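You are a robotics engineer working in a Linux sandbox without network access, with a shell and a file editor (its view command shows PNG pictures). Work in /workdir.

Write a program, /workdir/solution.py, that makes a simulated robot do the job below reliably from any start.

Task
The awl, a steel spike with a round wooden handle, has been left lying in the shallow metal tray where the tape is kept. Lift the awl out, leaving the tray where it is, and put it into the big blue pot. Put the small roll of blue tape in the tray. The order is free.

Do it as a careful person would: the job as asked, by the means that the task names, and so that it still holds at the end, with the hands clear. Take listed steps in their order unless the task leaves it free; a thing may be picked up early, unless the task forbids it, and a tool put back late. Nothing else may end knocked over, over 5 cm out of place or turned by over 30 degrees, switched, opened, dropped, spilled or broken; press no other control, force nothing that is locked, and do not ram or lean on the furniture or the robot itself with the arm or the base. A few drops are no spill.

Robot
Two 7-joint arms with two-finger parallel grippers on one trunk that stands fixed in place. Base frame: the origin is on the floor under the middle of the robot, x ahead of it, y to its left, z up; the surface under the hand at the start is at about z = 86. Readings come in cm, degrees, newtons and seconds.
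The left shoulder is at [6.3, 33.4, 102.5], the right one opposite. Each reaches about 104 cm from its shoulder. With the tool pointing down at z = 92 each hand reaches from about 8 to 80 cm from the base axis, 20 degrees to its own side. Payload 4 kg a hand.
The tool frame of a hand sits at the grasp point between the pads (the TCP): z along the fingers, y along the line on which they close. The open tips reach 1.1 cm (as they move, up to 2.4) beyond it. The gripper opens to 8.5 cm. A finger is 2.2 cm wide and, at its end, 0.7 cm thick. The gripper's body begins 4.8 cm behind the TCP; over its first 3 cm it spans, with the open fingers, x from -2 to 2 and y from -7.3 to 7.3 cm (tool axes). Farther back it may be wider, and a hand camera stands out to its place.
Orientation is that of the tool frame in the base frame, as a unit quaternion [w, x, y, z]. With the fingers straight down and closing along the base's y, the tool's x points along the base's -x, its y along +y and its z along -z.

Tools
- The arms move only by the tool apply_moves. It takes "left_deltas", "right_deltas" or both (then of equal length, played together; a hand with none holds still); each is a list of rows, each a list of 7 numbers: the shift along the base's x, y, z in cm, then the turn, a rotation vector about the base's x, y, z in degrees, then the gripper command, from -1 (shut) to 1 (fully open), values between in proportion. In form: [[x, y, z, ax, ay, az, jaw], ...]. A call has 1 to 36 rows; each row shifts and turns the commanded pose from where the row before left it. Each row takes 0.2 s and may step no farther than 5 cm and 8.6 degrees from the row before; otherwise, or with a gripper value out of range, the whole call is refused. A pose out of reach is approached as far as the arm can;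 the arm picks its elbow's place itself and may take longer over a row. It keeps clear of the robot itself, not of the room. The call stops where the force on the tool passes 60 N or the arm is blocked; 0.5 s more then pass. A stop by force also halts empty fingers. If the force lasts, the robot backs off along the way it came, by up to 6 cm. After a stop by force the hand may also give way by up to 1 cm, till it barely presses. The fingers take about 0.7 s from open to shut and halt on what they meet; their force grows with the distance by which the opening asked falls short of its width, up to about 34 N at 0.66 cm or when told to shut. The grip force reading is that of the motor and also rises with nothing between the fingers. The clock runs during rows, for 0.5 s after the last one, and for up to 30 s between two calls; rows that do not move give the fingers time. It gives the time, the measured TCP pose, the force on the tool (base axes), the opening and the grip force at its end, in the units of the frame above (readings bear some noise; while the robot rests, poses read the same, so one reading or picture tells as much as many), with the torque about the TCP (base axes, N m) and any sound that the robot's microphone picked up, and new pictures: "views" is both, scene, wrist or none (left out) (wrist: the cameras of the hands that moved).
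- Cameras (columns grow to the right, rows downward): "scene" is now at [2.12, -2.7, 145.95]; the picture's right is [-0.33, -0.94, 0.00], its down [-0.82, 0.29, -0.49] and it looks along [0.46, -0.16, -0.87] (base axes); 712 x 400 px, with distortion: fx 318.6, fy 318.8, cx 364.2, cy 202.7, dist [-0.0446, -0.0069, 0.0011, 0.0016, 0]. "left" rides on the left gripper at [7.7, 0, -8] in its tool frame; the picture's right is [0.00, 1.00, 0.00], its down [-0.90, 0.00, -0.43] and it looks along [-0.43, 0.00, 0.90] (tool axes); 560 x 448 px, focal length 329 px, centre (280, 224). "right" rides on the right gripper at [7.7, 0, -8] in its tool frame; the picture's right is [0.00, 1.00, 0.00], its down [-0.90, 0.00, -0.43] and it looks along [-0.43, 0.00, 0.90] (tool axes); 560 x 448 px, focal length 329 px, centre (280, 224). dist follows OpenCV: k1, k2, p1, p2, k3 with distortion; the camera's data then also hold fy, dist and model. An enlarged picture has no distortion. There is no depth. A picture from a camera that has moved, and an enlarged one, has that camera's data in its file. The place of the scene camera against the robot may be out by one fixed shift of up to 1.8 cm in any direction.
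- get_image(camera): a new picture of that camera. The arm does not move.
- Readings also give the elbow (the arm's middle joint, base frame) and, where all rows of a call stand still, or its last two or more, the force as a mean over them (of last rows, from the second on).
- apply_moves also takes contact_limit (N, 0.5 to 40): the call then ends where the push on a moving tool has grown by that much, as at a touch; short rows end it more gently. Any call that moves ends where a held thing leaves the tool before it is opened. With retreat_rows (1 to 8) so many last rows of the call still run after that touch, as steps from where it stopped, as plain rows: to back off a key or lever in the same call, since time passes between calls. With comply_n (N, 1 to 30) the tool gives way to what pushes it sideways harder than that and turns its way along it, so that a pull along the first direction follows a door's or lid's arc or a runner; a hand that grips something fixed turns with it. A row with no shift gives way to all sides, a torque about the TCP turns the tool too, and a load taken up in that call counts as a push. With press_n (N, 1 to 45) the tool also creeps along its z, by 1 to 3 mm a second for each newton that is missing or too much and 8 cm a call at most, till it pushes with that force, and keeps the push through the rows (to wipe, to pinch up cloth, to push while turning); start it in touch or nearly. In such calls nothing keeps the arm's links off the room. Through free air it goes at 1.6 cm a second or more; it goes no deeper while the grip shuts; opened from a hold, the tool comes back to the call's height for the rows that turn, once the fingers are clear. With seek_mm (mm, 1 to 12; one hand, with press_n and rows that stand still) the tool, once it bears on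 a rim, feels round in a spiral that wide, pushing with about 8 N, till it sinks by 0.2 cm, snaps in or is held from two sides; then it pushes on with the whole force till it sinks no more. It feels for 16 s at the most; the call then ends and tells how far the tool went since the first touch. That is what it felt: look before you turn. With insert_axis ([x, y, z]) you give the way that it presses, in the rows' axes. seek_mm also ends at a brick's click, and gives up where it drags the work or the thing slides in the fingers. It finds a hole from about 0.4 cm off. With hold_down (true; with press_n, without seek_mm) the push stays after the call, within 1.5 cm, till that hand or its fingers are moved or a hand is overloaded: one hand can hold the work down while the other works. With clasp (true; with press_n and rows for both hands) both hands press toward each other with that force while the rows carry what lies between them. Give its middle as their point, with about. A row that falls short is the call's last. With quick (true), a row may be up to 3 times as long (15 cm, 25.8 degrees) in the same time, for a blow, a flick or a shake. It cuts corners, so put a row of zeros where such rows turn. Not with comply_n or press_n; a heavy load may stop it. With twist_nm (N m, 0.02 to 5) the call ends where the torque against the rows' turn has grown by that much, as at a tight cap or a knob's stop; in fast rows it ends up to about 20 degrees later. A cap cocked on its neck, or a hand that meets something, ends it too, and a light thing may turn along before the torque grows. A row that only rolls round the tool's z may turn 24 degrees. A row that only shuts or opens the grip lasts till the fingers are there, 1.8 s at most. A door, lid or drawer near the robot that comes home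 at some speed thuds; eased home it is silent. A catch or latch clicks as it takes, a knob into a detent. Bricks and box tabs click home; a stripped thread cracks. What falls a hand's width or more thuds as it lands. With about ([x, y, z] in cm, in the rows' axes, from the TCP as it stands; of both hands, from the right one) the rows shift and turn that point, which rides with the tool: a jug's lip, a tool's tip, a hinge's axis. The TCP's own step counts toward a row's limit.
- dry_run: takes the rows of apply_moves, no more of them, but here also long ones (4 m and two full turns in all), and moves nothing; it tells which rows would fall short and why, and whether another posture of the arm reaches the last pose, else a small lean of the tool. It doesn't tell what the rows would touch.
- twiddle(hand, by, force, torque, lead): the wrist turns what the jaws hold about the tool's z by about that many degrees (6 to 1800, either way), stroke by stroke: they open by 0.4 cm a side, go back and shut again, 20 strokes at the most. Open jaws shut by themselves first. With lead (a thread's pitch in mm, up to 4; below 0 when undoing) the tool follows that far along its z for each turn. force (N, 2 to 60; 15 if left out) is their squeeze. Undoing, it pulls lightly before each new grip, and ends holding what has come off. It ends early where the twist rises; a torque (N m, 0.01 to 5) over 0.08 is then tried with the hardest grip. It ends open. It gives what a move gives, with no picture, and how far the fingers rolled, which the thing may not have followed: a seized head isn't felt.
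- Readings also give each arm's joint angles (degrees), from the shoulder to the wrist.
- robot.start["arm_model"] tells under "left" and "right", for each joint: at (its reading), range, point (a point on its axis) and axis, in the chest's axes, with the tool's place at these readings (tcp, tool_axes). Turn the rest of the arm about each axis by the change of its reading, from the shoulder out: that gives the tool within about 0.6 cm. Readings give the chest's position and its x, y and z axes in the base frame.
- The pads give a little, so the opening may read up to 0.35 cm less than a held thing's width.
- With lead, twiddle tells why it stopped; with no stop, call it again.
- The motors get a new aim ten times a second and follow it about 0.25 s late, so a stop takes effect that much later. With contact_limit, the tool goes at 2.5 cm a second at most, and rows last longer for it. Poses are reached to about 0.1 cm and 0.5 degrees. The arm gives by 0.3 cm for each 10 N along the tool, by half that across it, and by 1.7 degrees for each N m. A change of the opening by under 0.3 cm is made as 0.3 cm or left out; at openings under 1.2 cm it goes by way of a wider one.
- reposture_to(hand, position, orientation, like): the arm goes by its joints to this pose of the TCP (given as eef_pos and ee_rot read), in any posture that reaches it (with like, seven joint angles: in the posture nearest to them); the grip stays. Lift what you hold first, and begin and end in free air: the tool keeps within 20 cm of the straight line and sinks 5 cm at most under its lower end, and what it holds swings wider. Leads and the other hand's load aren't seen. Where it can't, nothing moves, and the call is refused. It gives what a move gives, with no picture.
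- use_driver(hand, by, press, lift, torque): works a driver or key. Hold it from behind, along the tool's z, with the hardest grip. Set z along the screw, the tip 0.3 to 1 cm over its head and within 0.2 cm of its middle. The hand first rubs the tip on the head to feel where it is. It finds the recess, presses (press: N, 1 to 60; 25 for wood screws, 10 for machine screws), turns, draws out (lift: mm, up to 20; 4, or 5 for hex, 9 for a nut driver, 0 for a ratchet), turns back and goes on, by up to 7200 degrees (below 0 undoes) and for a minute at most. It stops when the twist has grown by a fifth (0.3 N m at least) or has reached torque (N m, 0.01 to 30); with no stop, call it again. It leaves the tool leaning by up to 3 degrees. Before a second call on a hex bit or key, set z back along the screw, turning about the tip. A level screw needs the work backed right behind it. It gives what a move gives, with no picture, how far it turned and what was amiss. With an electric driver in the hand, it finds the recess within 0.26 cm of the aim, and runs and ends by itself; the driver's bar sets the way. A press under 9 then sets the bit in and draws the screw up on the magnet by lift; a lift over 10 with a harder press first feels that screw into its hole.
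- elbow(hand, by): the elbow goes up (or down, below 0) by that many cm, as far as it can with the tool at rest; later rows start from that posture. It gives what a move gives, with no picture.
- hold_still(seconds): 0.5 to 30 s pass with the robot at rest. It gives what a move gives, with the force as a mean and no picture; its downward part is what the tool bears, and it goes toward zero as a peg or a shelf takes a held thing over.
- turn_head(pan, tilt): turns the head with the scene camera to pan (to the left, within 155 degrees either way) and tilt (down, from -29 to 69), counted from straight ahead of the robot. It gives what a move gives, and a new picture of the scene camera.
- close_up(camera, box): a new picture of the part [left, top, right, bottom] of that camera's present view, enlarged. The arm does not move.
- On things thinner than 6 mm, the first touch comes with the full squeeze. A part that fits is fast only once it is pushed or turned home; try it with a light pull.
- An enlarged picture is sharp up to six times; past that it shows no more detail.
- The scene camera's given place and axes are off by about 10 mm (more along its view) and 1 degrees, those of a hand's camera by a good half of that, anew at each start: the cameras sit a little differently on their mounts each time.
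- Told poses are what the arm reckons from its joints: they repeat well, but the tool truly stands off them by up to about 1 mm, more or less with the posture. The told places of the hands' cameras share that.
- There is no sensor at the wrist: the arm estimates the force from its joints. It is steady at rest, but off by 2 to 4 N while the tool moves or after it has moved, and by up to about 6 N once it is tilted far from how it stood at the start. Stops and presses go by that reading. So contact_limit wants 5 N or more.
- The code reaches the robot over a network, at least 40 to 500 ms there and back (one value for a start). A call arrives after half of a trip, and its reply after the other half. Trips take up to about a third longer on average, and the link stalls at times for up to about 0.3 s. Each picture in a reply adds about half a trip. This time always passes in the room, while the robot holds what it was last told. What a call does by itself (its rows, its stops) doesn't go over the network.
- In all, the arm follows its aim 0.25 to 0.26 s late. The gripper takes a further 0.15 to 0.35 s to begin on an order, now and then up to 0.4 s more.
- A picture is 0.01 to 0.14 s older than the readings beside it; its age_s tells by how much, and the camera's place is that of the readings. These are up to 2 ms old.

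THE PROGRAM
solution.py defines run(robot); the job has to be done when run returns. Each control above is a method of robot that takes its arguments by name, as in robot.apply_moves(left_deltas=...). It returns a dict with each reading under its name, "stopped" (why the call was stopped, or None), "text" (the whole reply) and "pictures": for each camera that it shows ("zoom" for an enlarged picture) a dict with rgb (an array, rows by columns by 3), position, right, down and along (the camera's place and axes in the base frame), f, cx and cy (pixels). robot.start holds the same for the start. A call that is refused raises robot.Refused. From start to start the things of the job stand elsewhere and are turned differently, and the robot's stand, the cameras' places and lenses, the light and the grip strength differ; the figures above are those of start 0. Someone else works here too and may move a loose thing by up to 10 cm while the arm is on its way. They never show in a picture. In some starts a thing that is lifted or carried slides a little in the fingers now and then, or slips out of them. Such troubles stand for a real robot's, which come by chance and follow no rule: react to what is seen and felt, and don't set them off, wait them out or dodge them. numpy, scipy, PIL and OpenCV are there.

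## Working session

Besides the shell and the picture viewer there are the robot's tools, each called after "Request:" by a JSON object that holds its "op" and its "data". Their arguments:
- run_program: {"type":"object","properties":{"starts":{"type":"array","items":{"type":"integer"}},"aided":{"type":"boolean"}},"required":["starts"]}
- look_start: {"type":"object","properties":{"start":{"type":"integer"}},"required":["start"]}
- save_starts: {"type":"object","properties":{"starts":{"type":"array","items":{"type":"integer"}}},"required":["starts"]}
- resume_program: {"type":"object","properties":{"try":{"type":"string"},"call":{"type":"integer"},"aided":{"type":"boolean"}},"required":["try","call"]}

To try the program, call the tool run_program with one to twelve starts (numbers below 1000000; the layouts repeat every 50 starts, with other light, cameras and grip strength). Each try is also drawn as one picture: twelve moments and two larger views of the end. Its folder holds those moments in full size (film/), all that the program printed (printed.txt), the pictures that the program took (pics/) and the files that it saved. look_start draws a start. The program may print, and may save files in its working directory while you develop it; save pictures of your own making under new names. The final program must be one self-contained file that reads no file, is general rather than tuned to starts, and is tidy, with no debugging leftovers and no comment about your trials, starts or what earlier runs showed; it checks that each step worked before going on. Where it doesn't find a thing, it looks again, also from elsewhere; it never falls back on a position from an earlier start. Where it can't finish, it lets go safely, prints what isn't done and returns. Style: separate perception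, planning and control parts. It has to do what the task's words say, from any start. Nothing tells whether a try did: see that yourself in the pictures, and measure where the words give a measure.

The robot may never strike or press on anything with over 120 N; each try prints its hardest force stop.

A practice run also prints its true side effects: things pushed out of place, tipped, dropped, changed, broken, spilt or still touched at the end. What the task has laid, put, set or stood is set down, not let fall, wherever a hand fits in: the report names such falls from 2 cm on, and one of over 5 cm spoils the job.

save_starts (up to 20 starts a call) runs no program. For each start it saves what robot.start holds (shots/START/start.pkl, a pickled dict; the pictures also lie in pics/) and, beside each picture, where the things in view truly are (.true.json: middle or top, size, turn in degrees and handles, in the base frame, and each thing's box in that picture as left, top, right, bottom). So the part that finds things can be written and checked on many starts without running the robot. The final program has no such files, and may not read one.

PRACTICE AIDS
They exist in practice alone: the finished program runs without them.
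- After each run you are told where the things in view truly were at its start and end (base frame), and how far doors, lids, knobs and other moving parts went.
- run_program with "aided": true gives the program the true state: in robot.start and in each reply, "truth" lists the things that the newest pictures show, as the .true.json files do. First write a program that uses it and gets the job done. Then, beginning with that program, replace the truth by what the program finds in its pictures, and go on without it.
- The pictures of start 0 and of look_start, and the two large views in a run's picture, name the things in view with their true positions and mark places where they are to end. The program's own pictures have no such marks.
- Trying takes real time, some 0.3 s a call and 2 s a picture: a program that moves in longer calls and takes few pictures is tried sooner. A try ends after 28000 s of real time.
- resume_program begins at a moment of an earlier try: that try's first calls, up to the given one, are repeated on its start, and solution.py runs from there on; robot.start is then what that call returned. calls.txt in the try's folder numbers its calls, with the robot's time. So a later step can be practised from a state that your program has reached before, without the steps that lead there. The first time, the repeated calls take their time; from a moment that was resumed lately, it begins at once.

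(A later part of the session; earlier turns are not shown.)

Request:
{"op": "run_program", "data": {"starts": [1043,1034,1084,1022,1010,1045,1054,1071,1079,1009,1053,1042], "aided": true}}

```text
start 1043: the program ran to its end; ended at 102 s after 78 calls; force stops 0; side effects: none; picture: runs/027_start1043/film.png
truly, at the start (base frame, cm): awl middle [44.6, -3.0, 88.1], turned -91.0 degrees; slop pot middle [42.1, -49.2, 91.0], turned 125.0 degrees; insulating tape middle [38.2, 11.8, 86.9], turned 26.0 degrees; scrap tray top [44.0, 0.0, 86.4], turned -90.0 degrees; scrap tray middle [44.0, 0.0, 87.1], turned -90.0 degrees; wire brush middle [59.6, -7.0, 87.8], turned -87.0 degrees; sponge middle [75.0, 14.0, 87.6]; middle bench drawer middle [50.1, -6.0, 73.9], slid to 0.0 (shut 0.0, open 33.0); blue mop brush middle [76.4, -4.0, 86.8], turned -86.0 degrees
truly, at the end (base frame, cm): awl middle [42.1, -49.3, 91.1], turned -105.0 degrees; slop pot middle [42.1, -49.4, 91.0], turned 126.0 degrees; insulating tape middle [43.9, 0.0, 87.3], turned 146.0 degrees; scrap tray top [44.0, 0.0, 86.4], turned -90.0 degrees; foam offcut middle [56.0, 56.0, 86.5], turned -90.0 degrees; foam offcut middle [60.0, 51.9, 86.5], turned -90.0 degrees; foam offcut middle [60.0, 60.0, 86.5], turned -90.0 degrees; stirring stick middle [64.0, -51.0, 86.1], turned -15.0 degrees
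truly, parts that move: middle bench drawer slides from 0 (shut) to 330 (open) mm: 0 at the start, 0 to 0 on the way, 0 at the end; left bench drawer slides from 0 (shut) to 330 (open) mm: 0 at the start, 0 to 0 on the way, 0 at the end; right bench drawer slides from 0 (shut) to 330 (open) mm: 0 at the start, 0 to 0 on the way, 0 at the end
Done: the awl is in the pot and the tape lies in the tray.

start 1034: the program ran to its end; ended at 147 s after 87 calls; force stops 0; side effects: none; picture: runs/027_start1034/film.png
truly, at the start (base frame, cm): awl middle [44.6, -3.0, 88.1], turned -91.0 degrees; slop pot middle [45.0, -15.2, 91.0], turned 87.0 degrees; insulating tape middle [44.9, 17.5, 86.9], turned -85.0 degrees; scrap tray top [44.0, 0.0, 86.4], turned -90.0 degrees; scrap tray middle [44.0, 0.0, 87.1], turned -90.0 degrees; wire brush middle [59.6, -7.0, 87.8], turned -87.0 degrees; mixing cup middle [67.0, -41.0, 89.0], turned -90.0 degrees
truly, at the end (base frame, cm): awl middle [45.0, -15.3, 91.1], turned -93.0 degrees; slop pot middle [45.0, -15.4, 91.0], turned 87.0 degrees; insulating tape middle [43.9, 0.1, 87.3], turned 35.0 degrees; scrap tray top [44.0, 0.0, 86.4], turned -90.0 degrees; foam offcut middle [56.0, 56.0, 86.5], turned -90.0 degrees; foam offcut middle [60.0, 51.9, 86.5], turned -90.0 degrees; foam offcut middle [60.0, 60.0, 86.5], turned -90.0 degrees; stirring stick middle [64.0, -51.0, 86.1], turned -15.0 degrees
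truly, parts that move: left bench drawer slides from 0 (shut) to 330 (open) mm: 0 at the start, 0 to 0 on the way, 0 at the end; middle bench drawer slides from 0 (shut) to 330 (open) mm: 0 at the start, 0 to 0 on the way, 0 at the end
Done: the awl is in the pot and the tape lies in the tray.

start 1084: the program ran to its end; ended at 125 s after 78 calls; force stops 0; side effects: none; picture: runs/027_start1084/film.png
truly, at the start (base frame, cm): awl middle [44.6, -3.0, 88.1], turned -91.0 degrees; slop pot middle [45.0, -15.2, 91.0], turned 87.0 degrees; insulating tape middle [44.9, 17.5, 86.9], turned -85.0 degrees; scrap tray top [44.0, 0.0, 86.4], turned -90.0 degrees; scrap tray middle [44.0, 0.0, 87.1], turned -90.0 degrees
truly, at the end (base frame, cm): awl middle [45.1, -15.4, 91.1], turned -92.0 degrees; slop pot middle [45.0, -15.5, 91.0], turned 87.0 degrees; insulating tape middle [43.8, -0.1, 87.3], turned -84.0 degrees; scrap tray top [43.9, 0.0, 86.4], turned -90.0 degrees; foam offcut middle [56.0, 56.0, 86.5], turned -90.0 degrees; foam offcut middle [60.0, 51.9, 86.5], turned -90.0 degrees; foam offcut middle [60.0, 60.0, 86.5], turned -90.0 degrees; stirring stick middle [64.0, -51.0, 86.1], turned -15.0 degrees; left bench drawer middle [50.1, 42.7, 73.9], slid to 0.0 (shut 0.0, open 33.0)
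truly, parts that move: left bench drawer slides from 0 (shut) to 330 (open) mm: 0 at the start, 0 to 0 on the way, 0 at the end; middle bench drawer slides from 0 (shut) to 330 (open) mm: 0 at the start, 0 to 0 on the way, 0 at the end
Done: the awl is in the pot and the tape lies in the tray.

start 1022: the program ran to its end; ended at 114 s after 78 calls; force stops 0; side effects: none; picture: runs/027_start1022/film.png
truly, at the start (base frame, cm): awl middle [44.6, -3.0, 88.1], turned -91.0 degrees; slop pot middle [48.8, -39.9, 91.0], turned -79.0 degrees; insulating tape middle [47.4, 18.2, 86.9], turned -121.0 degrees; scrap tray top [44.0, 0.0, 86.4], turned -90.0 degrees; scrap tray middle [44.0, 0.0, 87.1], turned -90.0 degrees; wire brush middle [59.6, -7.0, 87.8], turned -87.0 degrees; sponge middle [75.0, 14.0, 87.6]; middle bench drawer middle [50.1, -6.0, 73.9], slid to 0.0 (shut 0.0, open 33.0); blue mop brush middle [76.4, -4.0, 86.8], turned -86.0 degrees; mixing cup middle [67.0, -41.0, 89.0], turned -90.0 degrees
truly, at the end (base frame, cm): awl middle [48.9, -39.8, 91.2], turned -90.0 degrees; slop pot middle [48.8, -39.9, 91.0], turned -79.0 degrees; insulating tape middle [43.9, -0.1, 87.3], turned -120.0 degrees; scrap tray top [44.0, 0.0, 86.4], turned -90.0 degrees; foam offcut middle [56.0, 56.0, 86.5], turned -90.0 degrees; foam offcut middle [60.0, 51.9, 86.5], turned -90.0 degrees; foam offcut middle [60.0, 60.0, 86.5], turned -90.0 degrees; stirring stick middle [64.0, -51.0, 86.1], turned -15.0 degrees; left bench drawer middle [50.1, 42.7, 73.9], slid to 0.0 (shut 0.0, open 33.0); mixing cup middle [67.0, -41.0, 89.0], turned -90.0 degrees
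truly, parts that move: middle bench drawer slides from 0 (shut) to 330 (open) mm: 0 at the start, 0 to 0 on the way, 0 at the end; left bench drawer slides from 0 (shut) to 330 (open) mm: 0 at the start, 0 to 0 on the way, 0 at the end; right bench drawer slides from 0 (shut) to 330 (open) mm: 0 at the start, 0 to 0 on the way, 0 at the end
Done: the awl is in the pot and the tape lies in the tray.

start 1010: the program ran to its end; ended at 109 s after 78 calls; force stops 0; side effects: none; picture: runs/027_start1010/film.png
truly, at the start (base frame, cm): awl middle [39.6, 2.0, 88.1], turned -91.0 degrees; slop pot middle [37.4, -18.4, 91.0], turned -131.0 degrees; insulating tape middle [49.9, 18.1, 86.9], turned -11.0 degrees; scrap tray top [39.0, 5.0, 86.4], turned -90.0 degrees; scrap tray middle [39.0, 5.0, 87.1], turned -90.0 degrees; wire brush middle [54.6, -2.0, 87.8], turned -87.0 degrees
truly, at the end (base frame, cm): awl middle [37.3, -18.4, 91.2], turned -86.0 degrees; slop pot middle [37.4, -18.5, 91.0], turned -131.0 degrees; insulating tape middle [39.0, 5.0, 87.3], turned -41.0 degrees; scrap tray top [39.0, 5.0, 86.4], turned -90.0 degrees; foam offcut middle [51.0, 61.0, 86.5], turned -90.0 degrees; foam offcut middle [55.0, 56.9, 86.5], turned -90.0 degrees; stirring stick middle [59.0, -46.0, 86.1], turned -15.0 degrees; mixing cup middle [62.0, -36.0, 89.0], turned -90.0 degrees; water jug middle [62.0, -62.0, 93.2], turned 10.0 degrees; foam offcut middle [55.0, 65.0, 86.5], turned -90.0 degrees; left bench drawer middle [45.1, 47.7, 73.9], slid to 0.0 (shut 0.0, open 33.0); right bench drawer middle [45.1, -49.7, 73.9], slid to 0.0 (shut 0.0, open 33.0); sand pot middle [66.5, 42.5, 89.0], turned -90.0 degrees
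truly, parts that move: left bench drawer slides from 0 (shut) to 330 (open) mm: 0 at the start, 0 to 0 on the way, 0 at the end; right bench drawer slides from 0 (shut) to 330 (open) mm: 0 at the start, 0 to 0 on the way, 0 at the end; middle bench drawer slides from 0 (shut) to 330 (open) mm: 0 at the start, 0 to 0 on the way, 0 at the end
Done: the awl is in the pot and the tape lies in the tray.

start 1045: the program ran to its end; ended at 106 s after 78 calls; force stops 0; side effects: none; picture: runs/027_start1045/film.png
truly, at the start (base frame, cm): awl middle [39.6, 2.0, 88.1], turned -91.0 degrees; slop pot middle [43.0, -34.5, 91.0], turned -98.0 degrees; insulating tape middle [43.3, 28.9, 86.9], turned 159.0 degrees; scrap tray top [39.0, 5.0, 86.4], turned -90.0 degrees; scrap tray middle [39.0, 5.0, 87.1], turned -90.0 degrees; mixing cup middle [62.0, -36.0, 89.0], turned -90.0 degrees; wire brush middle [54.6, -2.0, 87.8], turned -87.0 degrees; stirring stick middle [59.0, -46.0, 86.1], turned -15.0 degrees; middle bench drawer middle [45.1, -1.0, 73.9], slid to 0.0 (shut 0.0, open 33.0); sponge middle [70.0, 19.0, 87.6]
truly, at the end (base frame, cm): awl middle [43.1, -34.4, 91.2], turned -89.0 degrees; slop pot middle [43.0, -34.5, 91.0], turned -98.0 degrees; insulating tape middle [38.9, 5.0, 87.3], turned -170.0 degrees; scrap tray top [39.0, 5.0, 86.4], turned -90.0 degrees; foam offcut middle [51.0, 61.0, 86.5], turned -90.0 degrees; foam offcut middle [55.0, 56.9, 86.5], turned -90.0 degrees; stirring stick middle [59.0, -46.0, 86.1], turned -15.0 degrees; mixing cup middle [62.0, -36.0, 89.0], turned -90.0 degrees; water jug middle [62.0, -62.0, 93.2], turned 10.0 degrees; foam offcut middle [55.0, 65.0, 86.5], turned -90.0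 degrees; left bench drawer middle [45.1, 47.7, 73.9], slid to 0.0 (shut 0.0, open 33.0); right bench drawer middle [45.1, -49.7, 73.9], slid to 0.0 (shut 0.0, open 33.0); sand pot middle [66.5, 42.5, 89.0], turned -90.0 degrees
truly, parts that move: middle bench drawer slides from 0 (shut) to 330 (open) mm: 0 at the start, 0 to 0 on the way, 0 at the end; left bench drawer slides from 0 (shut) to 330 (open) mm: 0 at the start, 0 to 0 on the way, 0 at the end; right bench drawer slides from 0 (shut) to 330 (open) mm: 0 at the start, 0 to 0 on the way, 0 at the end
Done: the awl is in the pot and the tape lies in the tray.

start 1054: the program ran to its end; ended at 111 s after 84 calls; force stops 0; side effects: none; picture: runs/027_start1054/film.png
truly, at the start (base frame, cm): awl middle [44.6, 2.0, 88.1], turned -91.0 degrees; slop pot middle [46.1, -30.4, 91.0], turned 177.0 degrees; insulating tape middle [32.3, 20.0, 86.9], turned -3.0 degrees; scrap tray top [44.0, 5.0, 86.4], turned -90.0 degrees; scrap tray middle [44.0, 5.0, 87.1], turned -90.0 degrees; wire brush middle [59.6, -2.0, 87.8], turned -87.0 degrees; mixing cup middle [67.0, -36.0, 89.0], turned -90.0 degrees; middle bench drawer middle [50.1, -1.0, 73.9], slid to 0.0 (shut 0.0, open 33.0); stirring stick middle [64.0, -46.0, 86.1], turned -15.0 degrees
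truly, at the end (base frame, cm): awl middle [46.0, -30.4, 91.2], turned -89.0 degrees; slop pot middle [46.1, -30.5, 91.0], turned 177.0 degrees; insulating tape middle [43.9, 5.1, 87.3], turned -4.0 degrees; scrap tray top [44.0, 5.0, 86.4], turned -90.0 degrees; foam offcut middle [56.0, 61.0, 86.5], turned -90.0 degrees; foam offcut middle [60.0, 56.9, 86.5], turned -90.0 degrees; stirring stick middle [64.0, -46.0, 86.1], turned -15.0 degrees
truly, parts that move: middle bench drawer slides from 0 (shut) to 330 (open) mm: 0 at the start, 0 to 0 on the way, 0 at the end; left bench drawer slides from 0 (shut) to 330 (open) mm: 0 at the start, 0 to 0 on the way, 0 at the end; right bench drawer slides from 0 (shut) to 330 (open) mm: 0 at the start, 0 to 0 on the way, 0 at the end
Done: the awl is in the pot and the tape lies in the tray.

start 1071: the program ran to its end; ended at 109 s after 87 calls; force stops 0; side effects: none; picture: runs/027_start1071/film.png
truly, at the start (base frame, cm): awl middle [34.6, -3.0, 88.1], turned -91.0 degrees; slop pot middle [25.7, -30.9, 91.0], turned -147.0 degrees; insulating tape middle [30.0, 21.1, 86.9], turned -17.0 degrees; scrap tray top [34.0, 0.0, 86.4], turned -90.0 degrees; scrap tray middle [34.0, 0.0, 87.1], turned -90.0 degrees; wire brush middle [49.6, -7.0, 87.8], turned -87.0 degrees; sponge middle [65.0, 14.0, 87.6]; blue mop brush middle [66.4, -4.0, 86.8], turned -86.0 degrees; mixing cup middle [57.0, -41.0, 89.0], turned -90.0 degrees; middle bench drawer middle [40.1, -6.0, 73.9], slid to 0.0 (shut 0.0, open 33.0); stirring stick middle [54.0, -51.0, 86.1], turned -15.0 degrees; sand pot middle [61.5, 37.5, 89.0], turned -90.0 degrees; craft mat middle [78.8, 0.3, 86.1], turned -90.0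 degrees; green paint brush middle [79.0, -3.1, 86.6], turned -126.0 degrees
truly, at the end (base frame, cm): awl middle [25.6, -30.9, 91.2], turned -75.0 degrees; slop pot middle [25.7, -31.0, 91.0], turned -147.0 degrees; insulating tape middle [34.0, -0.1, 87.3], turned 0.0 degrees; scrap tray top [34.0, 0.0, 86.4], turned -90.0 degrees; foam offcut middle [46.0, 56.0, 86.5], turned -90.0 degrees; foam offcut middle [50.0, 51.9, 86.5], turned -90.0 degrees; mixing cup middle [57.0, -41.0, 89.0], turned -90.0 degrees; stirring stick middle [54.0, -51.0, 86.1], turned -15.0 degrees; foam offcut middle [50.0, 60.0, 86.5], turned -90.0 degrees; water jug middle [57.0, -67.0, 93.2], turned 10.0 degrees; sand pot middle [61.5, 37.5, 89.0], turned -90.0 degrees; left bench drawer middle [40.1, 42.7, 73.9], slid to 0.0 (shut 0.0, open 33.0); right bench drawer middle [40.1, -54.7, 73.9], slid to 0.0 (shut 0.0, open 33.0)
truly, parts that move: middle bench drawer slides from 0 (shut) to 330 (open) mm: 0 at the start, 0 to 0 on the way, 0 at the end; left bench drawer slides from 0 (shut) to 330 (open) mm: 0 at the start, 0 to 0 on the way, 0 at the end; right bench drawer slides from 0 (shut) to 330 (open) mm: 0 at the start, 0 to 0 on the way, 0 at the end
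Done: the awl is in the pot and the tape lies in the tray.

start 1079: the program ran to its end; ended at 118 s after 78 calls; force stops 0; side effects: none; picture: runs/027_start1079/film.png
truly, at the start (base frame, cm): awl middle [39.6, 7.0, 88.1], turned -91.0 degrees; slop pot middle [42.3, -27.5, 91.0], turned 113.0 degrees; insulating tape middle [45.6, 29.2, 86.9], turned -33.0 degrees; scrap tray top [39.0, 10.0, 86.4], turned -90.0 degrees; scrap tray middle [39.0, 10.0, 87.1], turned -90.0 degrees; wire brush middle [54.6, 3.0, 87.8], turned -87.0 degrees; mixing cup middle [62.0, -31.0, 89.0], turned -90.0 degrees; stirring stick middle [59.0, -41.0, 86.1], turned -15.0 degrees; middle bench drawer middle [45.1, 4.0, 73.9], slid to 0.0 (shut 0.0, open 33.0); wash pot middle [75.0, -30.0, 88.3], turned -90.0 degrees
truly, at the end (base frame, cm): awl middle [42.3, -27.5, 91.2], turned -95.0 degrees; slop pot middle [42.3, -27.7, 91.0], turned 114.0 degrees; insulating tape middle [39.0, 10.2, 87.3], turned -44.0 degrees; scrap tray top [39.0, 10.0, 86.4], turned -90.0 degrees; water jug middle [62.0, -57.0, 93.2], turned 10.0 degrees; stirring stick middle [59.0, -41.0, 86.1], turned -15.0 degrees; foam offcut middle [51.0, 66.0, 86.5], turned -90.0 degrees; foam offcut middle [55.0, 61.9, 86.5], turned -90.0 degrees; right bench drawer middle [45.1, -44.7, 73.9], slid to 0.0 (shut 0.0, open 33.0); mixing cup middle [62.0, -31.0, 89.0], turned -90.0 degrees; left bench drawer middle [45.1, 52.7, 73.9], slid to 0.0 (shut 0.0, open 33.0); scrap tray middle [39.0, 10.0, 87.1], turned -90.0 degrees; sand pot middle [66.5, 47.5, 89.0], turned -90.0 degrees
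truly, parts that move: middle bench drawer slides from 0 (shut) to 330 (open) mm: 0 at the start, 0 to 0 on the way, 0 at the end; left bench drawer slides from 0 (shut) to 330 (open) mm: 0 at the start, 0 to 0 on the way, 0 at the end; right bench drawer slides from 0 (shut) to 330 (open) mm: 0 at the start, 0 to 0 on the way, 0 at the end
Done: the awl is in the pot and the tape lies in the tray.

start 1009: the program ran to its end; ended at 112 s after 87 calls; force stops 0; side effects: none; picture: runs/027_start1009/film.png
truly, at the start (base frame, cm): awl middle [34.6, -3.0, 88.1], turned -91.0 degrees; slop pot middle [38.2, -21.5, 91.0], turned 73.0 degrees; insulating tape middle [23.9, 21.6, 86.9], turned 33.0 degrees; scrap tray top [34.0, 0.0, 86.4], turned -90.0 degrees; wire brush middle [49.6, -7.0, 87.8], turned -87.0 degrees; scrap tray middle [34.0, 0.0, 87.1], turned -90.0 degrees; mixing cup middle [57.0, -41.0, 89.0], turned -90.0 degrees; stirring stick middle [54.0, -51.0, 86.1], turned -15.0 degrees; blue mop brush middle [66.4, -4.0, 86.8], turned -86.0 degrees; sponge middle [65.0, 14.0, 87.6]; wash pot middle [70.0, -40.0, 88.3], turned -90.0 degrees; middle bench drawer middle [40.1, -6.0, 73.9], slid to 0.0 (shut 0.0, open 33.0)
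truly, at the end (base frame, cm): awl middle [38.1, -21.3, 91.2], turned -87.0 degrees; slop pot middle [38.2, -21.4, 91.0], turned 73.0 degrees; insulating tape middle [34.0, 0.0, 87.3], turned 62.0 degrees; scrap tray top [34.0, 0.0, 86.4], turned -90.0 degrees; foam offcut middle [46.0, 56.0, 86.5], turned -90.0 degrees; foam offcut middle [50.0, 51.9, 86.5], turned -90.0 degrees; mixing cup middle [57.0, -41.0, 89.0], turned -90.0 degrees; stirring stick middle [54.0, -51.0, 86.1], turned -15.0 degrees; foam offcut middle [50.0, 60.0, 86.5], turned -90.0 degrees; water jug middle [57.0, -67.0, 93.2], turned 10.0 degrees; sand pot middle [61.5, 37.5, 89.0], turned -90.0 degrees; left bench drawer middle [40.1, 42.7, 73.9], slid to 0.0 (shut 0.0, open 33.0); right bench drawer middle [40.1, -54.7, 73.9], slid to 0.0 (shut 0.0, open 33.0)
truly, parts that move: middle bench drawer slides from 0 (shut) to 330 (open) mm: 0 at the start, 0 to 0 on the way, 0 at the end; left bench drawer slides from 0 (shut) to 330 (open) mm: 0 at the start, 0 to 0 on the way, 0 at the end; right bench drawer slides from 0 (shut) to 330 (open) mm: 0 at the start, 0 to 0 on the way, 0 at the end
Done: the awl is in the pot and the tape lies in the tray.

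start 1053: the program ran to its end; ended at 261 s after 203 calls; force stops 0; side effects: none; picture: runs/027_start1053/film.png
truly, at the start (base frame, cm): awl middle [44.6, 7.0, 88.1], turned -91.0 degrees; slop pot middle [46.6, -33.0, 91.0], turned -169.0 degrees; insulating tape middle [57.8, 39.5, 86.9], turned -125.0 degrees; scrap tray top [44.0, 10.0, 86.4], turned -90.0 degrees; scrap tray middle [44.0, 10.0, 87.1], turned -90.0 degrees; mixing cup middle [67.0, -31.0, 89.0], turned -90.0 degrees; wire brush middle [59.6, 3.0, 87.8], turned -87.0 degrees; stirring stick middle [64.0, -41.0, 86.1], turned -15.0 degrees; sponge middle [75.0, 24.0, 87.6]
truly, at the end (base frame, cm): awl middle [46.5, -32.9, 91.2], turned -117.0 degrees; slop pot middle [46.6, -33.1, 91.0], turned -169.0 degrees; insulating tape middle [43.8, 10.1, 87.3], turned 168.0 degrees; scrap tray top [43.8, 10.1, 86.4], turned -90.0 degrees; foam offcut middle [56.0, 66.0, 86.5], turned -90.0 degrees; water jug middle [67.0, -57.0, 93.2], turned 10.0 degrees; stirring stick middle [64.0, -41.0, 86.1], turned -15.0 degrees; foam offcut middle [60.0, 61.9, 86.5], turned -90.0 degrees; right bench drawer middle [50.1, -44.7, 73.9], slid to 0.0 (shut 0.0, open 33.0)
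truly, parts that move: middle bench drawer slides from 0 (shut) to 330 (open) mm: 0 at the start, 0 to 0 on the way, 0 at the end; right bench drawer slides from 0 (shut) to 330 (open) mm: 0 at the start, 0 to 0 on the way, 0 at the end; left bench drawer slides from 0 (shut) to 330 (open) mm: 0 at the start, 0 to 0 on the way, 0 at the end
Trying again: the awl slipped out of the fingers.
Trying again: the awl slipped out of the fingers.
Trying again: the awl slipped out of the fingers.
Trying again: the awl went out of sight.
Trying again: the tape slipped out of the fingers.
Done: the awl is in the pot and the tape lies in the tray.

start 1042: the program ran to its end; ended at 110 s after 78 calls; force stops 0; side effects: none; picture: runs/027_start1042/film.png
truly, at the start (base frame, cm): awl middle [39.6, 2.0, 88.1], turned -91.0 degrees; slop pot middle [41.2, -41.9, 91.0], turned -6.0 degrees; insulating tape middle [45.9, 30.3, 86.9], turned 122.0 degrees; scrap tray top [39.0, 5.0, 86.4], turned -90.0 degrees; scrap tray middle [39.0, 5.0, 87.1], turned -90.0 degrees; wire brush middle [54.6, -2.0, 87.8], turned -87.0 degrees; mixing cup middle [62.0, -36.0, 89.0], turned -90.0 degrees; stirring stick middle [59.0, -46.0, 86.1], turned -15.0 degrees; middle bench drawer middle [45.1, -1.0, 73.9], slid to 0.0 (shut 0.0, open 33.0); sponge middle [70.0, 19.0, 87.6]
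truly, at the end (base frame, cm): awl middle [41.4, -41.9, 91.2], turned -104.0 degrees; slop pot middle [41.2, -42.0, 91.0], turned -6.0 degrees; insulating tape middle [38.8, 5.0, 87.3], turned 127.0 degrees; scrap tray top [39.0, 5.0, 86.4], turned -90.0 degrees; foam offcut middle [51.0, 61.0, 86.5], turned -90.0 degrees; foam offcut middle [55.0, 56.9, 86.5], turned -90.0 degrees; stirring stick middle [59.0, -46.0, 86.1], turned -15.0 degrees; mixing cup middle [62.0, -36.0, 89.0], turned -90.0 degrees; water jug middle [62.0, -62.0, 93.2], turned 10.0 degrees; foam offcut middle [55.0, 65.0, 86.5], turned -90.0 degrees; left bench drawer middle [45.1, 47.7, 73.9], slid to 0.0 (shut 0.0, open 33.0); right bench drawer middle [45.1, -49.7, 73.9], slid to 0.0 (shut 0.0, open 33.0); sand pot middle [66.5, 42.5, 89.0], turned -90.0 degrees
truly, parts that move: middle bench drawer slides from 0 (shut) to 330 (open) mm: 0 at the start, 0 to 0 on the way, 0 at the end; left bench drawer slides from 0 (shut) to 330 (open) mm: 0 at the start, 0 to 0 on the way, 0 at the end; right bench drawer slides from 0 (shut) to 330 (open) mm: 0 at the start, 0 to 0 on the way, 0 at the end
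Done: the awl is in the pot and the tape lies in the tray.
```

```bash
cd /workdir && python3 dev/sum.py 027 && python3 dev/show.py 027_start1053 20 150 | cut -c1-230
```

```text
027_start1009 87 z85.93 pot0.92 tray0.81 tape0.88 awl0.95 | 
027_start1010 78 z86.02 pot0.89 tray0.78 tape0.95 awl0.92 | 70:STOP(lower) stopped in row 11 (left hand): the force on the to
027_start1022 78 z85.86 pot0.97 tray0.82 tape0.95 awl0.94 | 70:STOP(lower) stopped in row 12 (left hand): the force on the to
027_start1034 87 z86.05 pot0.93 tray0.76 tape0.89 awl0.91 | 
027_start1042 78 z86.00 pot0.99 tray0.79 tape0.92 awl0.95 | 36:slid awl [0.34, -0.05, 0.25] [-0.0, 5.0, 1.0]
027_start1043 78 z86.07 pot0.84 tray0.82 tape0.87 awl0.94 | 
027_start1045 78 z86.01 pot0.96 tray0.8 tape0.87 awl0.95 | 70:STOP(lower) stopped in row 12 (left hand): the force on the to
027_start1053 203 z86.08 pot0.91 tray0.76 tape0.86 awl0.76 | 33:STOP(set_down) stopped in row 1 (right hand): the held thing left; 34:Trying again: the awl slipped out of the fingers.; 55:STOP(set_down) stopped in row 1 (right hand): the held thing left; 56:Trying again: the awl slipped out of the fingers.; 77:STOP(set_down) stopped in row 7 (right hand): the held thing left; 78:Trying again: the awl slipped out of the fingers.; 118:Trying again: the awl went out of sight.; 142:slid awl [0.51, -0.05, 0.27] [-0.0, 0.0, 0.0]; 171:STOP(set_down) stopped in row 11 (left hand): the held thing left; 172:Trying again: the tape slipped out of the fingers.; 195:STOP(lower) stopped in row 11 (left hand): the force on the to
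027_start1054 84 z85.99 pot0.94 tray0.83 tape0.96 awl0.95 | 36:slid awl [0.1, 0.02, -0.4] [-0.0, 23.0, -2.0]
027_start1071 87 z85.99 pot0.94 tray0.8 tape0.89 awl0.93 | 
027_start1079 78 z85.99 pot0.97 tray0.83 tape0.92 awl0.94 | 68:slid tape [0.0, -0.01, -0.46] [-0.0, 0.0, -0.0]; 70:STOP(lower) stopped in row 11 (left hand): the force on the to
027_start1084 78 z85.90 pot0.88 tray0.78 tape0.93 awl0.82 | 
21 apply_mov take>hover>bring_up>travel>move t30.7 r [ 44.7  11.6 103.1] w8.51 F[ 1 -1  0] q[ 44  42 -11  48   7  90  36] 
22 look scene [awl [44.6, 7.0, 88.1] -91.0 11] [pot [46.6, -33.0, 91.0] -169.0 0] [tape [57.8, 39.5, 86.9] -125.0 0] [tray [44.0, 10.0, 87.1] -90.0 0]
23 look right
       find awl 2 ([44.69, 11.16, 87.66], 'x', [-0.02, -0.99, 0.14], 's0.94 v1.00') 0.0s
       find tray 2 ([44.03, 10.09, 86.08], 'x', [-0.0, 1.0, 0.0], 's0.86 v1.00') 0.0s
25 apply_mov take>hover>move t33.4 r [44.5 11.5 92.9] w3.78 F[ 1 -2  2] q[50 52 -7 47 13 91 32] 
26 look scene
27 look right
       find awl 2 ([44.61, 11.12, 87.62], 'x', [-0.02, -0.99, 0.12], 's0.98 v1.00') 0.0s
28 apply_mov take>grip>move t34.5 r [44.4 11.4 92.1] w3.78 F[0 0 0] q[51 53 -7 48 13 91 32] 
29 apply_mov take>grip>feel_towards t36.7 r [44.4 11.4 89.2] w3.78 F[ 0 -1  0] q[50 54 -7 51 13 86 32] 
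30 apply_mov take>grip>set_opening t38.3 r [44.4 11.4 89.2] w2.56 F[2 0 0] q[50 54 -7 50 13 87 32] 
31 apply_mov take>move t39.6 r [44.4 11.4 94. ] w1.89 F[ 1  0 -1] q[50 52 -7 45 13 94 33] 
33 apply_mov set_down>move t40.2 r [44.4 11.4 94. ] w0.00 F[ 1  0 -1] q[50 52 -7 45 13 94 33] stopped in row 1 (right hand): the held thing left the tool; the commanded pose is now the measured one
34 apply_mov set_down>move>set_opening t41.7 r [44.4 11.4 94. ] w1.89 F[ 1  0 -1] q[50 52 -7 45 13 94 33] 
       PRINT Trying again: the awl slipped out of the fingers.
35 apply_mov park>travel>rise>move t43.5 r [ 44.5  11.4 103.1] w1.89 F[0 0 1] q[ 44  41 -11  50   7  90  36] 
37 apply_mov park>travel>move t47.9 r [ 30.1 -43.9 114. ] w8.48 F[ 1  1 -1] q[ 0 -8 20 96  3 91 70] 
38 look scene [awl [44.4, 5.3, 88.3] -92.0 11]
       find pot 1 ([46.64, -32.87, 86.08], 'x', [1.0, 0.0, 0.0], 's0.93 v1.00') 0.0s
       find tray 1 ([44.06, 10.07, 86.08], 'x', [-0.0, 1.0, 0.0], 's0.79 v1.00') 0.0s
       find tape 1 ([57.92, 39.61, 87.12], 'x', [-0.06, -0.05, 1.0], 's0.98 v1.00') 0.0s
       find pot 1 ([46.64, -32.87, 86.08], 'x', [1.0, 0.0, 0.0], 's0.93 v1.00') 0.0s
40 apply_mov search_awl>look_down_at>bring_up>travel>move t54.1 r [ 44.9   9.5 109.1] w8.51 F[ 2 -2 -1] q[ 43  39 -12  42   8  98  46] 
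41 look right
       find awl 1 ([44.6, 9.55, 87.76], 'x', [-0.04, -0.99, 0.13], 's0.93 v1.00') 1.4s
43 apply_mov take>hover>bring_up>travel>move t58.3 r [ 44.6  10.  103. ] w8.48 F[ 1 -1  0] q[ 44  40 -10  52   6  89  36] 
44 look scene
45 look right
       find awl 2 ([44.6, 9.5, 87.7], 'x', [-0.04, -0.99, 0.14], 's0.94 v1.00') 0.0s
       find tray 2 ([43.99, 10.06, 86.08], 'x', [-0.0, 1.0, 0.0], 's0.85 v1.00') 0.0s
47 apply_mov take>hover>move t60.9 r [44.4  9.8 92.7] w3.68 F[ 0  0 -1] q[50 50 -7 52 12 89 32] 
48 look scene
49 look right
       find awl 2 ([44.6, 9.47, 87.6], 'x', [-0.05, -0.99, 0.15], 's0.89 v1.00') 0.0s
50 apply_mov take>grip>move t61.9 r [44.4  9.8 92.2] w3.68 F[1 1 0] q[50 51 -7 52 12 88 32] 
51 apply_mov take>grip>feel_towards t64.1 r [44.4  9.9 89.2] w3.68 F[ 0 -1  0] q[50 52 -7 54 13 85 31] 
52 apply_mov take>grip>set_opening t65.7 r [44.4  9.9 89.2] w2.56 F[ 0 -1  0] q[50 52 -7 54 13 85 31] 
53 apply_mov take>move t67.1 r [44.4  9.9 94. ] w2.40 F[2 0 0] q[50 50 -7 49 12 92 32] 
55 apply_mov set_down>move t67.7 r [44.4  9.9 94. ] w0.00 F[ 1 -1  0] q[50 51 -7 49 12 92 32] stopped in row 1 (right hand): the held thing left the tool; the commanded pose is now the measured one
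56 apply_mov set_down>move>set_opening t69.5 r [44.4  9.9 94. ] w2.40 F[ 1 -1  1] q[50 51 -7 49 12 92 32] 
       PRINT Trying again: the awl slipped out of the fingers.
57 apply_mov park>travel>rise>move t71.2 r [ 44.4   9.8 103.1] w2.40 F[1 0 0] q[ 43  39 -11  54   7  88  36] 
59 apply_mov park>travel>move t75.0 r [ 30. -44. 114.] w8.51 F[1 0 0] q[ 0 -8 20 96  3 91 70] 
60 look scene [awl [44.2, 6.1, 88.2] -95.0 11]
       find pot 1 ([46.64, -32.85, 86.08], 'x', [1.0, 0.0, 0.0], 's0.94 v1.00') 0.0s
       find tray 1 ([44.05, 10.05, 86.08], 'x', [0.0, 1.0, 0.0], 's0.81 v1.00') 0.0s
       find tape 1 ([57.92, 39.61, 87.12], 'x', [-0.07, -0.06, 1.0], 's1.00 v1.00') 0.0s
       find pot 1 ([46.64, -32.85, 86.08], 'x', [1.0, 0.0, 0.0], 's0.94 v1.00') 0.0s
62 apply_mov search_awl>look_down_at>bring_up>travel>move t81.1 r [ 44.9  10.3 109.2] w8.51 F[2 0 0] q[ 44  41 -12  39   8 101  47] 
63 look right
       find awl 1 ([44.58, 10.28, 87.72], 'x', [-0.1, -0.99, 0.12], 's0.96 v1.00') 1.4s
65 apply_mov take>hover>bring_up>travel>move t85.6 r [ 44.4  10.7 102.9] w8.51 F[ 0  0 -1] q[ 44  40 -10  52   6  88  32] 
66 look scene
67 look right
       find awl 2 ([44.6, 10.22, 87.65], 'x', [-0.1, -0.98, 0.16], 's0.95 v1.00') 0.0s
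       find tray 2 ([43.97, 10.07, 86.08], 'x', [0.0, 1.0, 0.0], 's0.89 v1.00') 0.0s
69 apply_mov take>hover>move t88.0 r [44.6 10.6 92.8] w3.33 F[0 0 1] q[50 53 -6 46 12 94 29] 
70 look scene
71 look right
       find awl 2 ([44.62, 10.12, 87.57], 'x', [-0.1, -0.98, 0.14], 's0.93 v1.00') 0.0s
72 apply_mov take>grip>move t89.2 r [44.6 10.5 92.1] w3.33 F[2 1 0] q[50 53 -6 48 12 92 29] 
73 apply_mov take>grip>feel_towards t91.3 r [44.7 10.4 89.2] w3.33 F[1 0 1] q[50 55 -6 50 12 88 28] 
74 apply_mov take>grip>set_opening t92.9 r [44.7 10.4 89.2] w2.56 F[2 0 2] q[50 55 -6 50 12 88 28] 
75 apply_mov take>move t94.3 r [44.7 10.4 94.2] w2.56 F[ 1  0 -1] q[50 53 -6 44 12 96 30] 
77 apply_mov set_down>move t96.1 r [45.4  2.9 95.8] w0.00 F[0 0 0] q[ 38  35 -10  75   8  71  34] stopped in row 7 (right hand): the held thing left the tool; the commanded pose is now the measured one
78 apply_mov set_down>move>set_opening t97.7 r [45.4  2.8 95.8] w2.59 F[ 2 -1 -1] q[ 38  35 -10  75   8  71  34] 
       PRINT Trying again: the awl slipped out of the fingers.
79 apply_mov park>travel>rise>move t99.3 r [ 45.4   2.9 103.1] w2.59 F[ 0 -1  0] q[ 36  32 -11  66   6  82  36] 
81 apply_mov park>travel>move t102.6 r [ 29.9 -44.  114. ] w8.51 F[ 0 -1 -1] q[-3 -8 18 96  2 91 71] 
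82 look scene [awl [45.7, 10.1, 93.2] 2.0 90]
       find pot 1 ([46.64, -32.86, 86.08], 'x', [1.0, 0.0, 0.0], 's0.93 v1.00') 0.0s
       find tray 1 ([44.03, 10.04, 86.08], 'x', [0.0, 1.0, 0.0], 's0.77 v1.00') 0.0s
       find tape 1 ([57.92, 39.62, 87.12], 'x', [-0.07, -0.07, 1.0], 's1.00 v1.00') 0.0s
       find pot 1 ([46.64, -32.86, 86.08], 'x', [1.0, 0.0, 0.0], 's0.93 v1.00') 0.0s
84 apply_mov search_awl>look_down_at>bring_up>travel>move t108.5 r [ 45.6   2.9 109.2] w8.51 F[-1 -1 -1] q[ 36  33 -12  54   7  94  46] 
85 look right
       find awl 1 None 1.4s
87 apply_mov search_awl>look_down_at>bring_up>travel>move t111.2 r [ 44.  10. 109.] w8.51 F[ 1  0 -2] q[ 44  40 -13  42   9  99  46] 
88 look right
       find awl 1 None 1.4s
90 apply_mov search_awl>look_down_at>bring_up>travel>move t115.6 r [ 46.6 -33.  109.1] w8.51 F[ 0 -1 -2] q[ 2 13  3 84 -1 84 52] 
91 look right
       find pot 1 ([46.63, -33.08, 86.08], 'x', [1.0, 0.0, 0.0], 's0.99 v1.00') 0.0s
       find awl 1 None 1.4s
93 apply_mov search_awl>look_down_at>bring_up>travel>move t119.9 r [ 33.  -11.7 109.1] w8.51 F[ 0 -1 -1] q[ 23   5 -17  93   2  82  48] 
94 look right
       find awl 1 None 1.3s
96 apply_mov search_awl>look_down_at>bring_up>travel>move t124.0 r [ 53.  -12.  109.1] w8.51 F[ 0 -1 -1] q[20 29 -7 60  4 92 48] 
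97 look right
       find awl 1 None 1.3s
99 apply_mov search_awl>look_down_at>bring_up>travel>move t128.5 r [ 33.1 -36.  109. ] w8.51 F[0 1 0] q[  0  -6   5 104   1  82  49] 
100 look right
       find awl 1 None 1.3s
102 apply_mov search_awl>look_down_at>bring_up>travel>move t131.6 r [ 53.  -36.  109.1] w8.51 F[-1  0 -1] q[ 0 22  6 71 -2 88 52] 
103 look right
       find awl 1 None 1.3s
105 apply_mov search_awl>look_down_at>bring_up>travel>move t137.1 r [ 33.   11.9 109. ] w8.51 F[ 0 -1  0] q[ 50  31 -18  58   9  92  44] 
106 look right
       find awl 1 ([46.73, 9.59, 87.63], 'x', [0.84, -0.5, -0.21], 's0.84 v1.00') 1.4s
108 apply_mov take>hover>bring_up>travel>move t142.2 r [ 45.3   9.6 103. ] w8.51 F[0 1 0] q[ 37  41 -23  52  15  89  85] 
109 look scene
110 look right
       find awl 2 ([46.78, 9.46, 87.39], 'x', [0.76, -0.51, -0.41], 's0.76 v1.00') 0.0s
       find tray 2 ([43.99, 10.05, 86.08], 'x', [0.0, 1.0, 0.0], 's0.85 v1.00') 0.0s
112 apply_mov take>hover>move t145.1 r [45.5  9.2 93.3] w5.06 F[-1 -1  0] q[ 14  34 -42 100  31  28  65] 
113 look scene [awl [43.5, 9.7, 93.0] -165.0 102]
114 look right [awl [43.1, 9.9, 92.9] -171.0 106]
       find awl 2 None 1.4s
115 look scene [awl [38.8, 10.0, 89.5] -178.0 131] [tray [43.8, 10.1, 87.1] -90.0 0]
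116 look right
       find awl 2 None 1.4s
117 look scene
118 look right
       find awl 2 None 1.4s
       PRINT Trying again: the awl went out of sight.
119 apply_mov park>travel>rise>move t152.4 r [ 45.5   9.2 103. ] w5.06 F[1 1 0] q[ 36  41 -25  52  16  89  79] 
121 apply_mov park>travel>move t156.2 r [ 30.1 -44.1 114.1] w8.51 F[2 1 0] q[-13  -7  10  96   1  92  73] 
122 look scene
       find pot 1 ([46.65, -32.85, 86.08], 'x', [1.0, 0.0, 0.0], 's0.94 v1.00') 0.0s
       find tray 1 ([43.8, 10.13, 86.08], 'x', [0.01, 1.0, 0.0], 's0.80 v1.00') 0.0s
       find tape 1 ([57.92, 39.63, 87.12], 'x', [-0.07, -0.07, 0.99], 's0.98 v1.00') 0.0s
       find pot 1 ([46.65, -32.85, 86.08], 'x', [1.0, 0.0, 0.0], 's0.94 v1.00') 0.0s
124 apply_mov search_awl>look_down_at>bring_up>travel>move t162.1 r [ 45.5   9.1 109.2] w8.51 F[ 1  0 -1] q[ 39  41 -23  40  15 101  43] 
125 look right
       find awl 1 ([42.66, 10.1, 87.55], 'x', [-0.99, -0.09, 0.11], 's0.95 v1.00') 1.4s
127 apply_mov take>hover>bring_up>travel>move t169.1 r [ 42.9  10.1 103. ] w8.51 F[ 1 -2 -1] q[ 47  37  -5  56   3  86 -46] 
128 look scene
129 look right
       find awl 2 ([42.64, 10.26, 87.7], 'x', [-0.95, -0.04, 0.31], 's0.92 v1.00') 0.0s
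       find tray 2 ([43.78, 10.15, 86.08], 'x', [0.01, 1.0, 0.0], 's0.82 v1.00') 0.0s
131 apply_mov take>hover>move t171.7 r [43.3 10.3 92.8] w5.06 F[-1 -1  1] q[ 39  56  -8  43  -8  98 -42] 
132 look scene
133 look right
       find awl 2 ([42.35, 10.21, 87.73], 'x', [-0.92, -0.02, 0.39], 's0.86 v1.00') 0.0s
134 apply_mov take>grip>move t172.8 r [42.9 10.3 92.3] w5.06 F[ 0  0 -1] q[ 39  56  -8  43  -8  98 -42] 
135 apply_mov take>grip>feel_towards t174.9 r [43.  10.3 89.1] w5.06 F[ 2  0 -2] q[ 38  57  -8  47  -8  93 -41] 
136 apply_mov take>grip>set_opening t176.7 r [43.  10.3 89.2] w2.53 F[ 2  0 -2] q[ 38  57  -8  47  -8  93 -41] 
137 apply_mov take>move t178.1 r [43.  10.2 94. ] w2.53 F[ 1  0 -2] q[ 39  56  -9  42  -8 100 -42] 
139 apply_mov set_down>move t186.0 r [ 48.  -30.4 109.7] w2.53 F[ 0 -1  0] q[-49  10 -23 105 -46  69 105] 
140 look scene [awl [47.0, -32.2, 105.2] -119.0 116]
141 look right
142 look scene [awl [47.0, -32.2, 105.2] -120.0 116]
       in hand awl ([47.06, -32.05, 105.2], 'shift', [0.51, -0.05, 0.27], 'turn', [-0.0, 0.0, 0.0], 's0.94 v0.90')
       find pot 3 ([46.62, -32.86, 86.08], 'x', [1.0, 0.0, 0.0], 's0.93 v1.00') 0.0s
143 apply_mov set_down>lower>move t187.2 r [ 48.4 -30.  109.7] w2.53 F[ 0 -1  0] q[-48  10 -23 105 -46  68 104] 
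144 apply_mov set_down>lower>feel_towards t192.6 r [ 48.4 -30.  100.3] w2.53 F[ 0 -2  0] q[-49  19 -26 115 -50  54 117] 
145 look scene [awl [47.3, -31.7, 95.8] -120.0 116]
146 look right
147 look scene
       in hand awl ([47.37, -31.63, 95.8], 'shift', [-0.02, -0.02, -0.02], 'turn', [-0.0, -0.0, -0.0], 's0.89 v0.90')
       find pot 3 ([46.65, -32.86, 86.08], 'x', [1.0, 0.0, 0.0], 's0.91 v0.64') 0.1s
148 apply_mov set_down>lower>feel_towards t195.5 r [ 47.8 -30.9  96.9] w2.53 F[ 1 -2  0] q[-50  23 -26 118 -51  50 123] 
149 apply_mov set_down>release>set_opening t197.1 r [ 47.8 -30.9  96.9] w3.49 F[ 1 -1  0] q[-50  23 -26 118 -51  50 123] 
150 apply_mov set_down>move t198.1 r [ 46.7 -32.8  99. ] w3.49 F[ 1 -2  0] q[-53  20 -25 117 -49  56 122] 
151 apply_mov look_down_at>bring_up>travel>rise>move t200.9 r [ 46.8 -32.8 103. ] w3.49 F[1 1 0] q[-16  17 -22  91   6  74  53] 
```

View /workdir/runs/027_start1053/film.png

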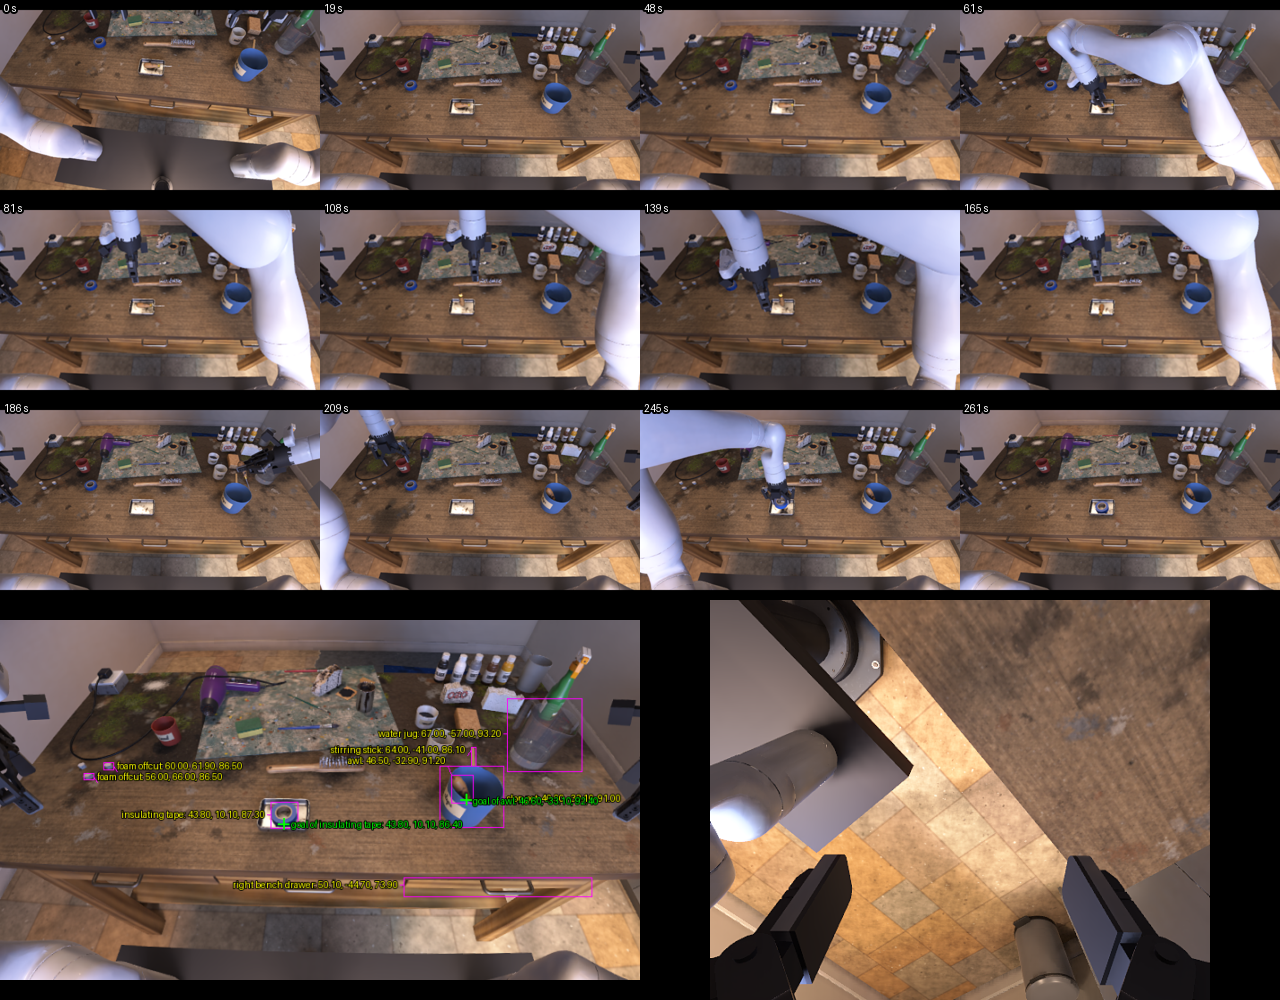

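```bash
cd /workdir && cat dev/lib2.py && cat dev/show.py && ls runs | sed 's/_start.*//' | uniq -c | tr '\n' ' ' && grep -l "awl slipped" runs/*/printed.txt | wc -l && grep -h "awl slipped" runs/*/printed.txt | wc -l && ls runs | wc -l
```

```text
exec(open('/workdir/dev/lib.py').read())
np.set_printoptions(suppress=True,precision=2,linewidth=200)
def awl_truth(t,down=True):
    p=awl_pose([0,0,0],t['yaw'],-t['tilt'] if down else t['tilt']); return p.shifted(np.array(t['centre'])-p.apply([4.0,0,0]))
def cases(pattern):
    for run in sorted(sum([glob.glob('/workdir/runs/'+p) for p in pattern],[])):
        run=run.split('/')[-1]
        try: D=load(run)
        except Exception as e: continue
        last=None
        for i,e in enumerate(D['log'],1):
            T=D['truth'](i)
            if e['stack'][-1]=='set_opening' and 'grip' in e['stack']: last=None
            if 'awl' in T and e['control']=='get_image' and 'lower' not in e['stack']: last=T['awl']
            if e['control']=='get_image' and e['stack'][0]!='get_ready': yield run,D,i,e,last
def parts(v,pose):
    out=[]
    for con in awl_contours(v,pose):
        e=find_edges(v,pose,con,0); m=((v.project(pose.apply(con.points))-e.pixels)*con.normals).sum(1)
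        out.append((e.found&e.seen&(abs(m)<1.2+0.06*v.scale_at(pose.p))).sum()/max(e.seen.sum(),1))
    return out
import pickle,sys,numpy as np
np.set_printoptions(suppress=True,precision=1,linewidth=200)
def show(run,lo=0,hi=999,brief=False):
    D=pickle.load(open(f'/workdir/runs/{run}/log.pkl','rb')); notes=D['notes']; last={}
    for i,e in enumerate(D['log']+[None]):
        for n,t in notes:
            if n==i and lo<=i<=hi: print('      ',t)
        if e is None or not lo<=i<=hi: continue
        r=e['reply']; R=e['readings']; s='%d %s %s'%(i+1,e['control'][:9],'>'.join(e['stack'][1:]))
        side='left' if 'left_deltas' in e['args'] or e['args'].get('hand')=='left' else 'right'
        if e['control'] in('apply_moves','reposture_to'): s+=' t%.1f %s %s w%.2f F%s q%s %s'%(R['time'],side[0],np.array(R[side+'_eef_pos']),R[side+'_gripper_width'],np.round(R[side+'_ft_force']).astype(int),np.round(R[side+'_joint angles']).astype(int),r['stopped'] or '')
        elif e['control']=='dry_run':
            if 'every row' in r['text']: continue
            s+=' '+r['text'][:150]
        else: s='%d look %s'%(i+1,e['args'].get('camera',''))
        for t in r.get('truth',[]):
            if 'centre' in t and t['name'] in('awl','slop pot','insulating tape','scrap tray'):
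                v=(t['centre'],t['yaw'],t['tilt'])
                if last.get(t['name'])!=v and 'pictures' in r and r['pictures']: s+=' [%s %s %s %s]'%(t['name'].split()[-1],*v); last[t['name']]=v
        print(s)
if __name__=='__main__': show(sys.argv[1],*map(int,sys.argv[2:]))
      1 003       1 004       1 005      10 006       1 007       8 008      10 009       3 010      12 011      10 012      10 013      12 014      12 015      12 016      12 017       4 018      12 019      10 020      10 021      12 027 13
21
163
```

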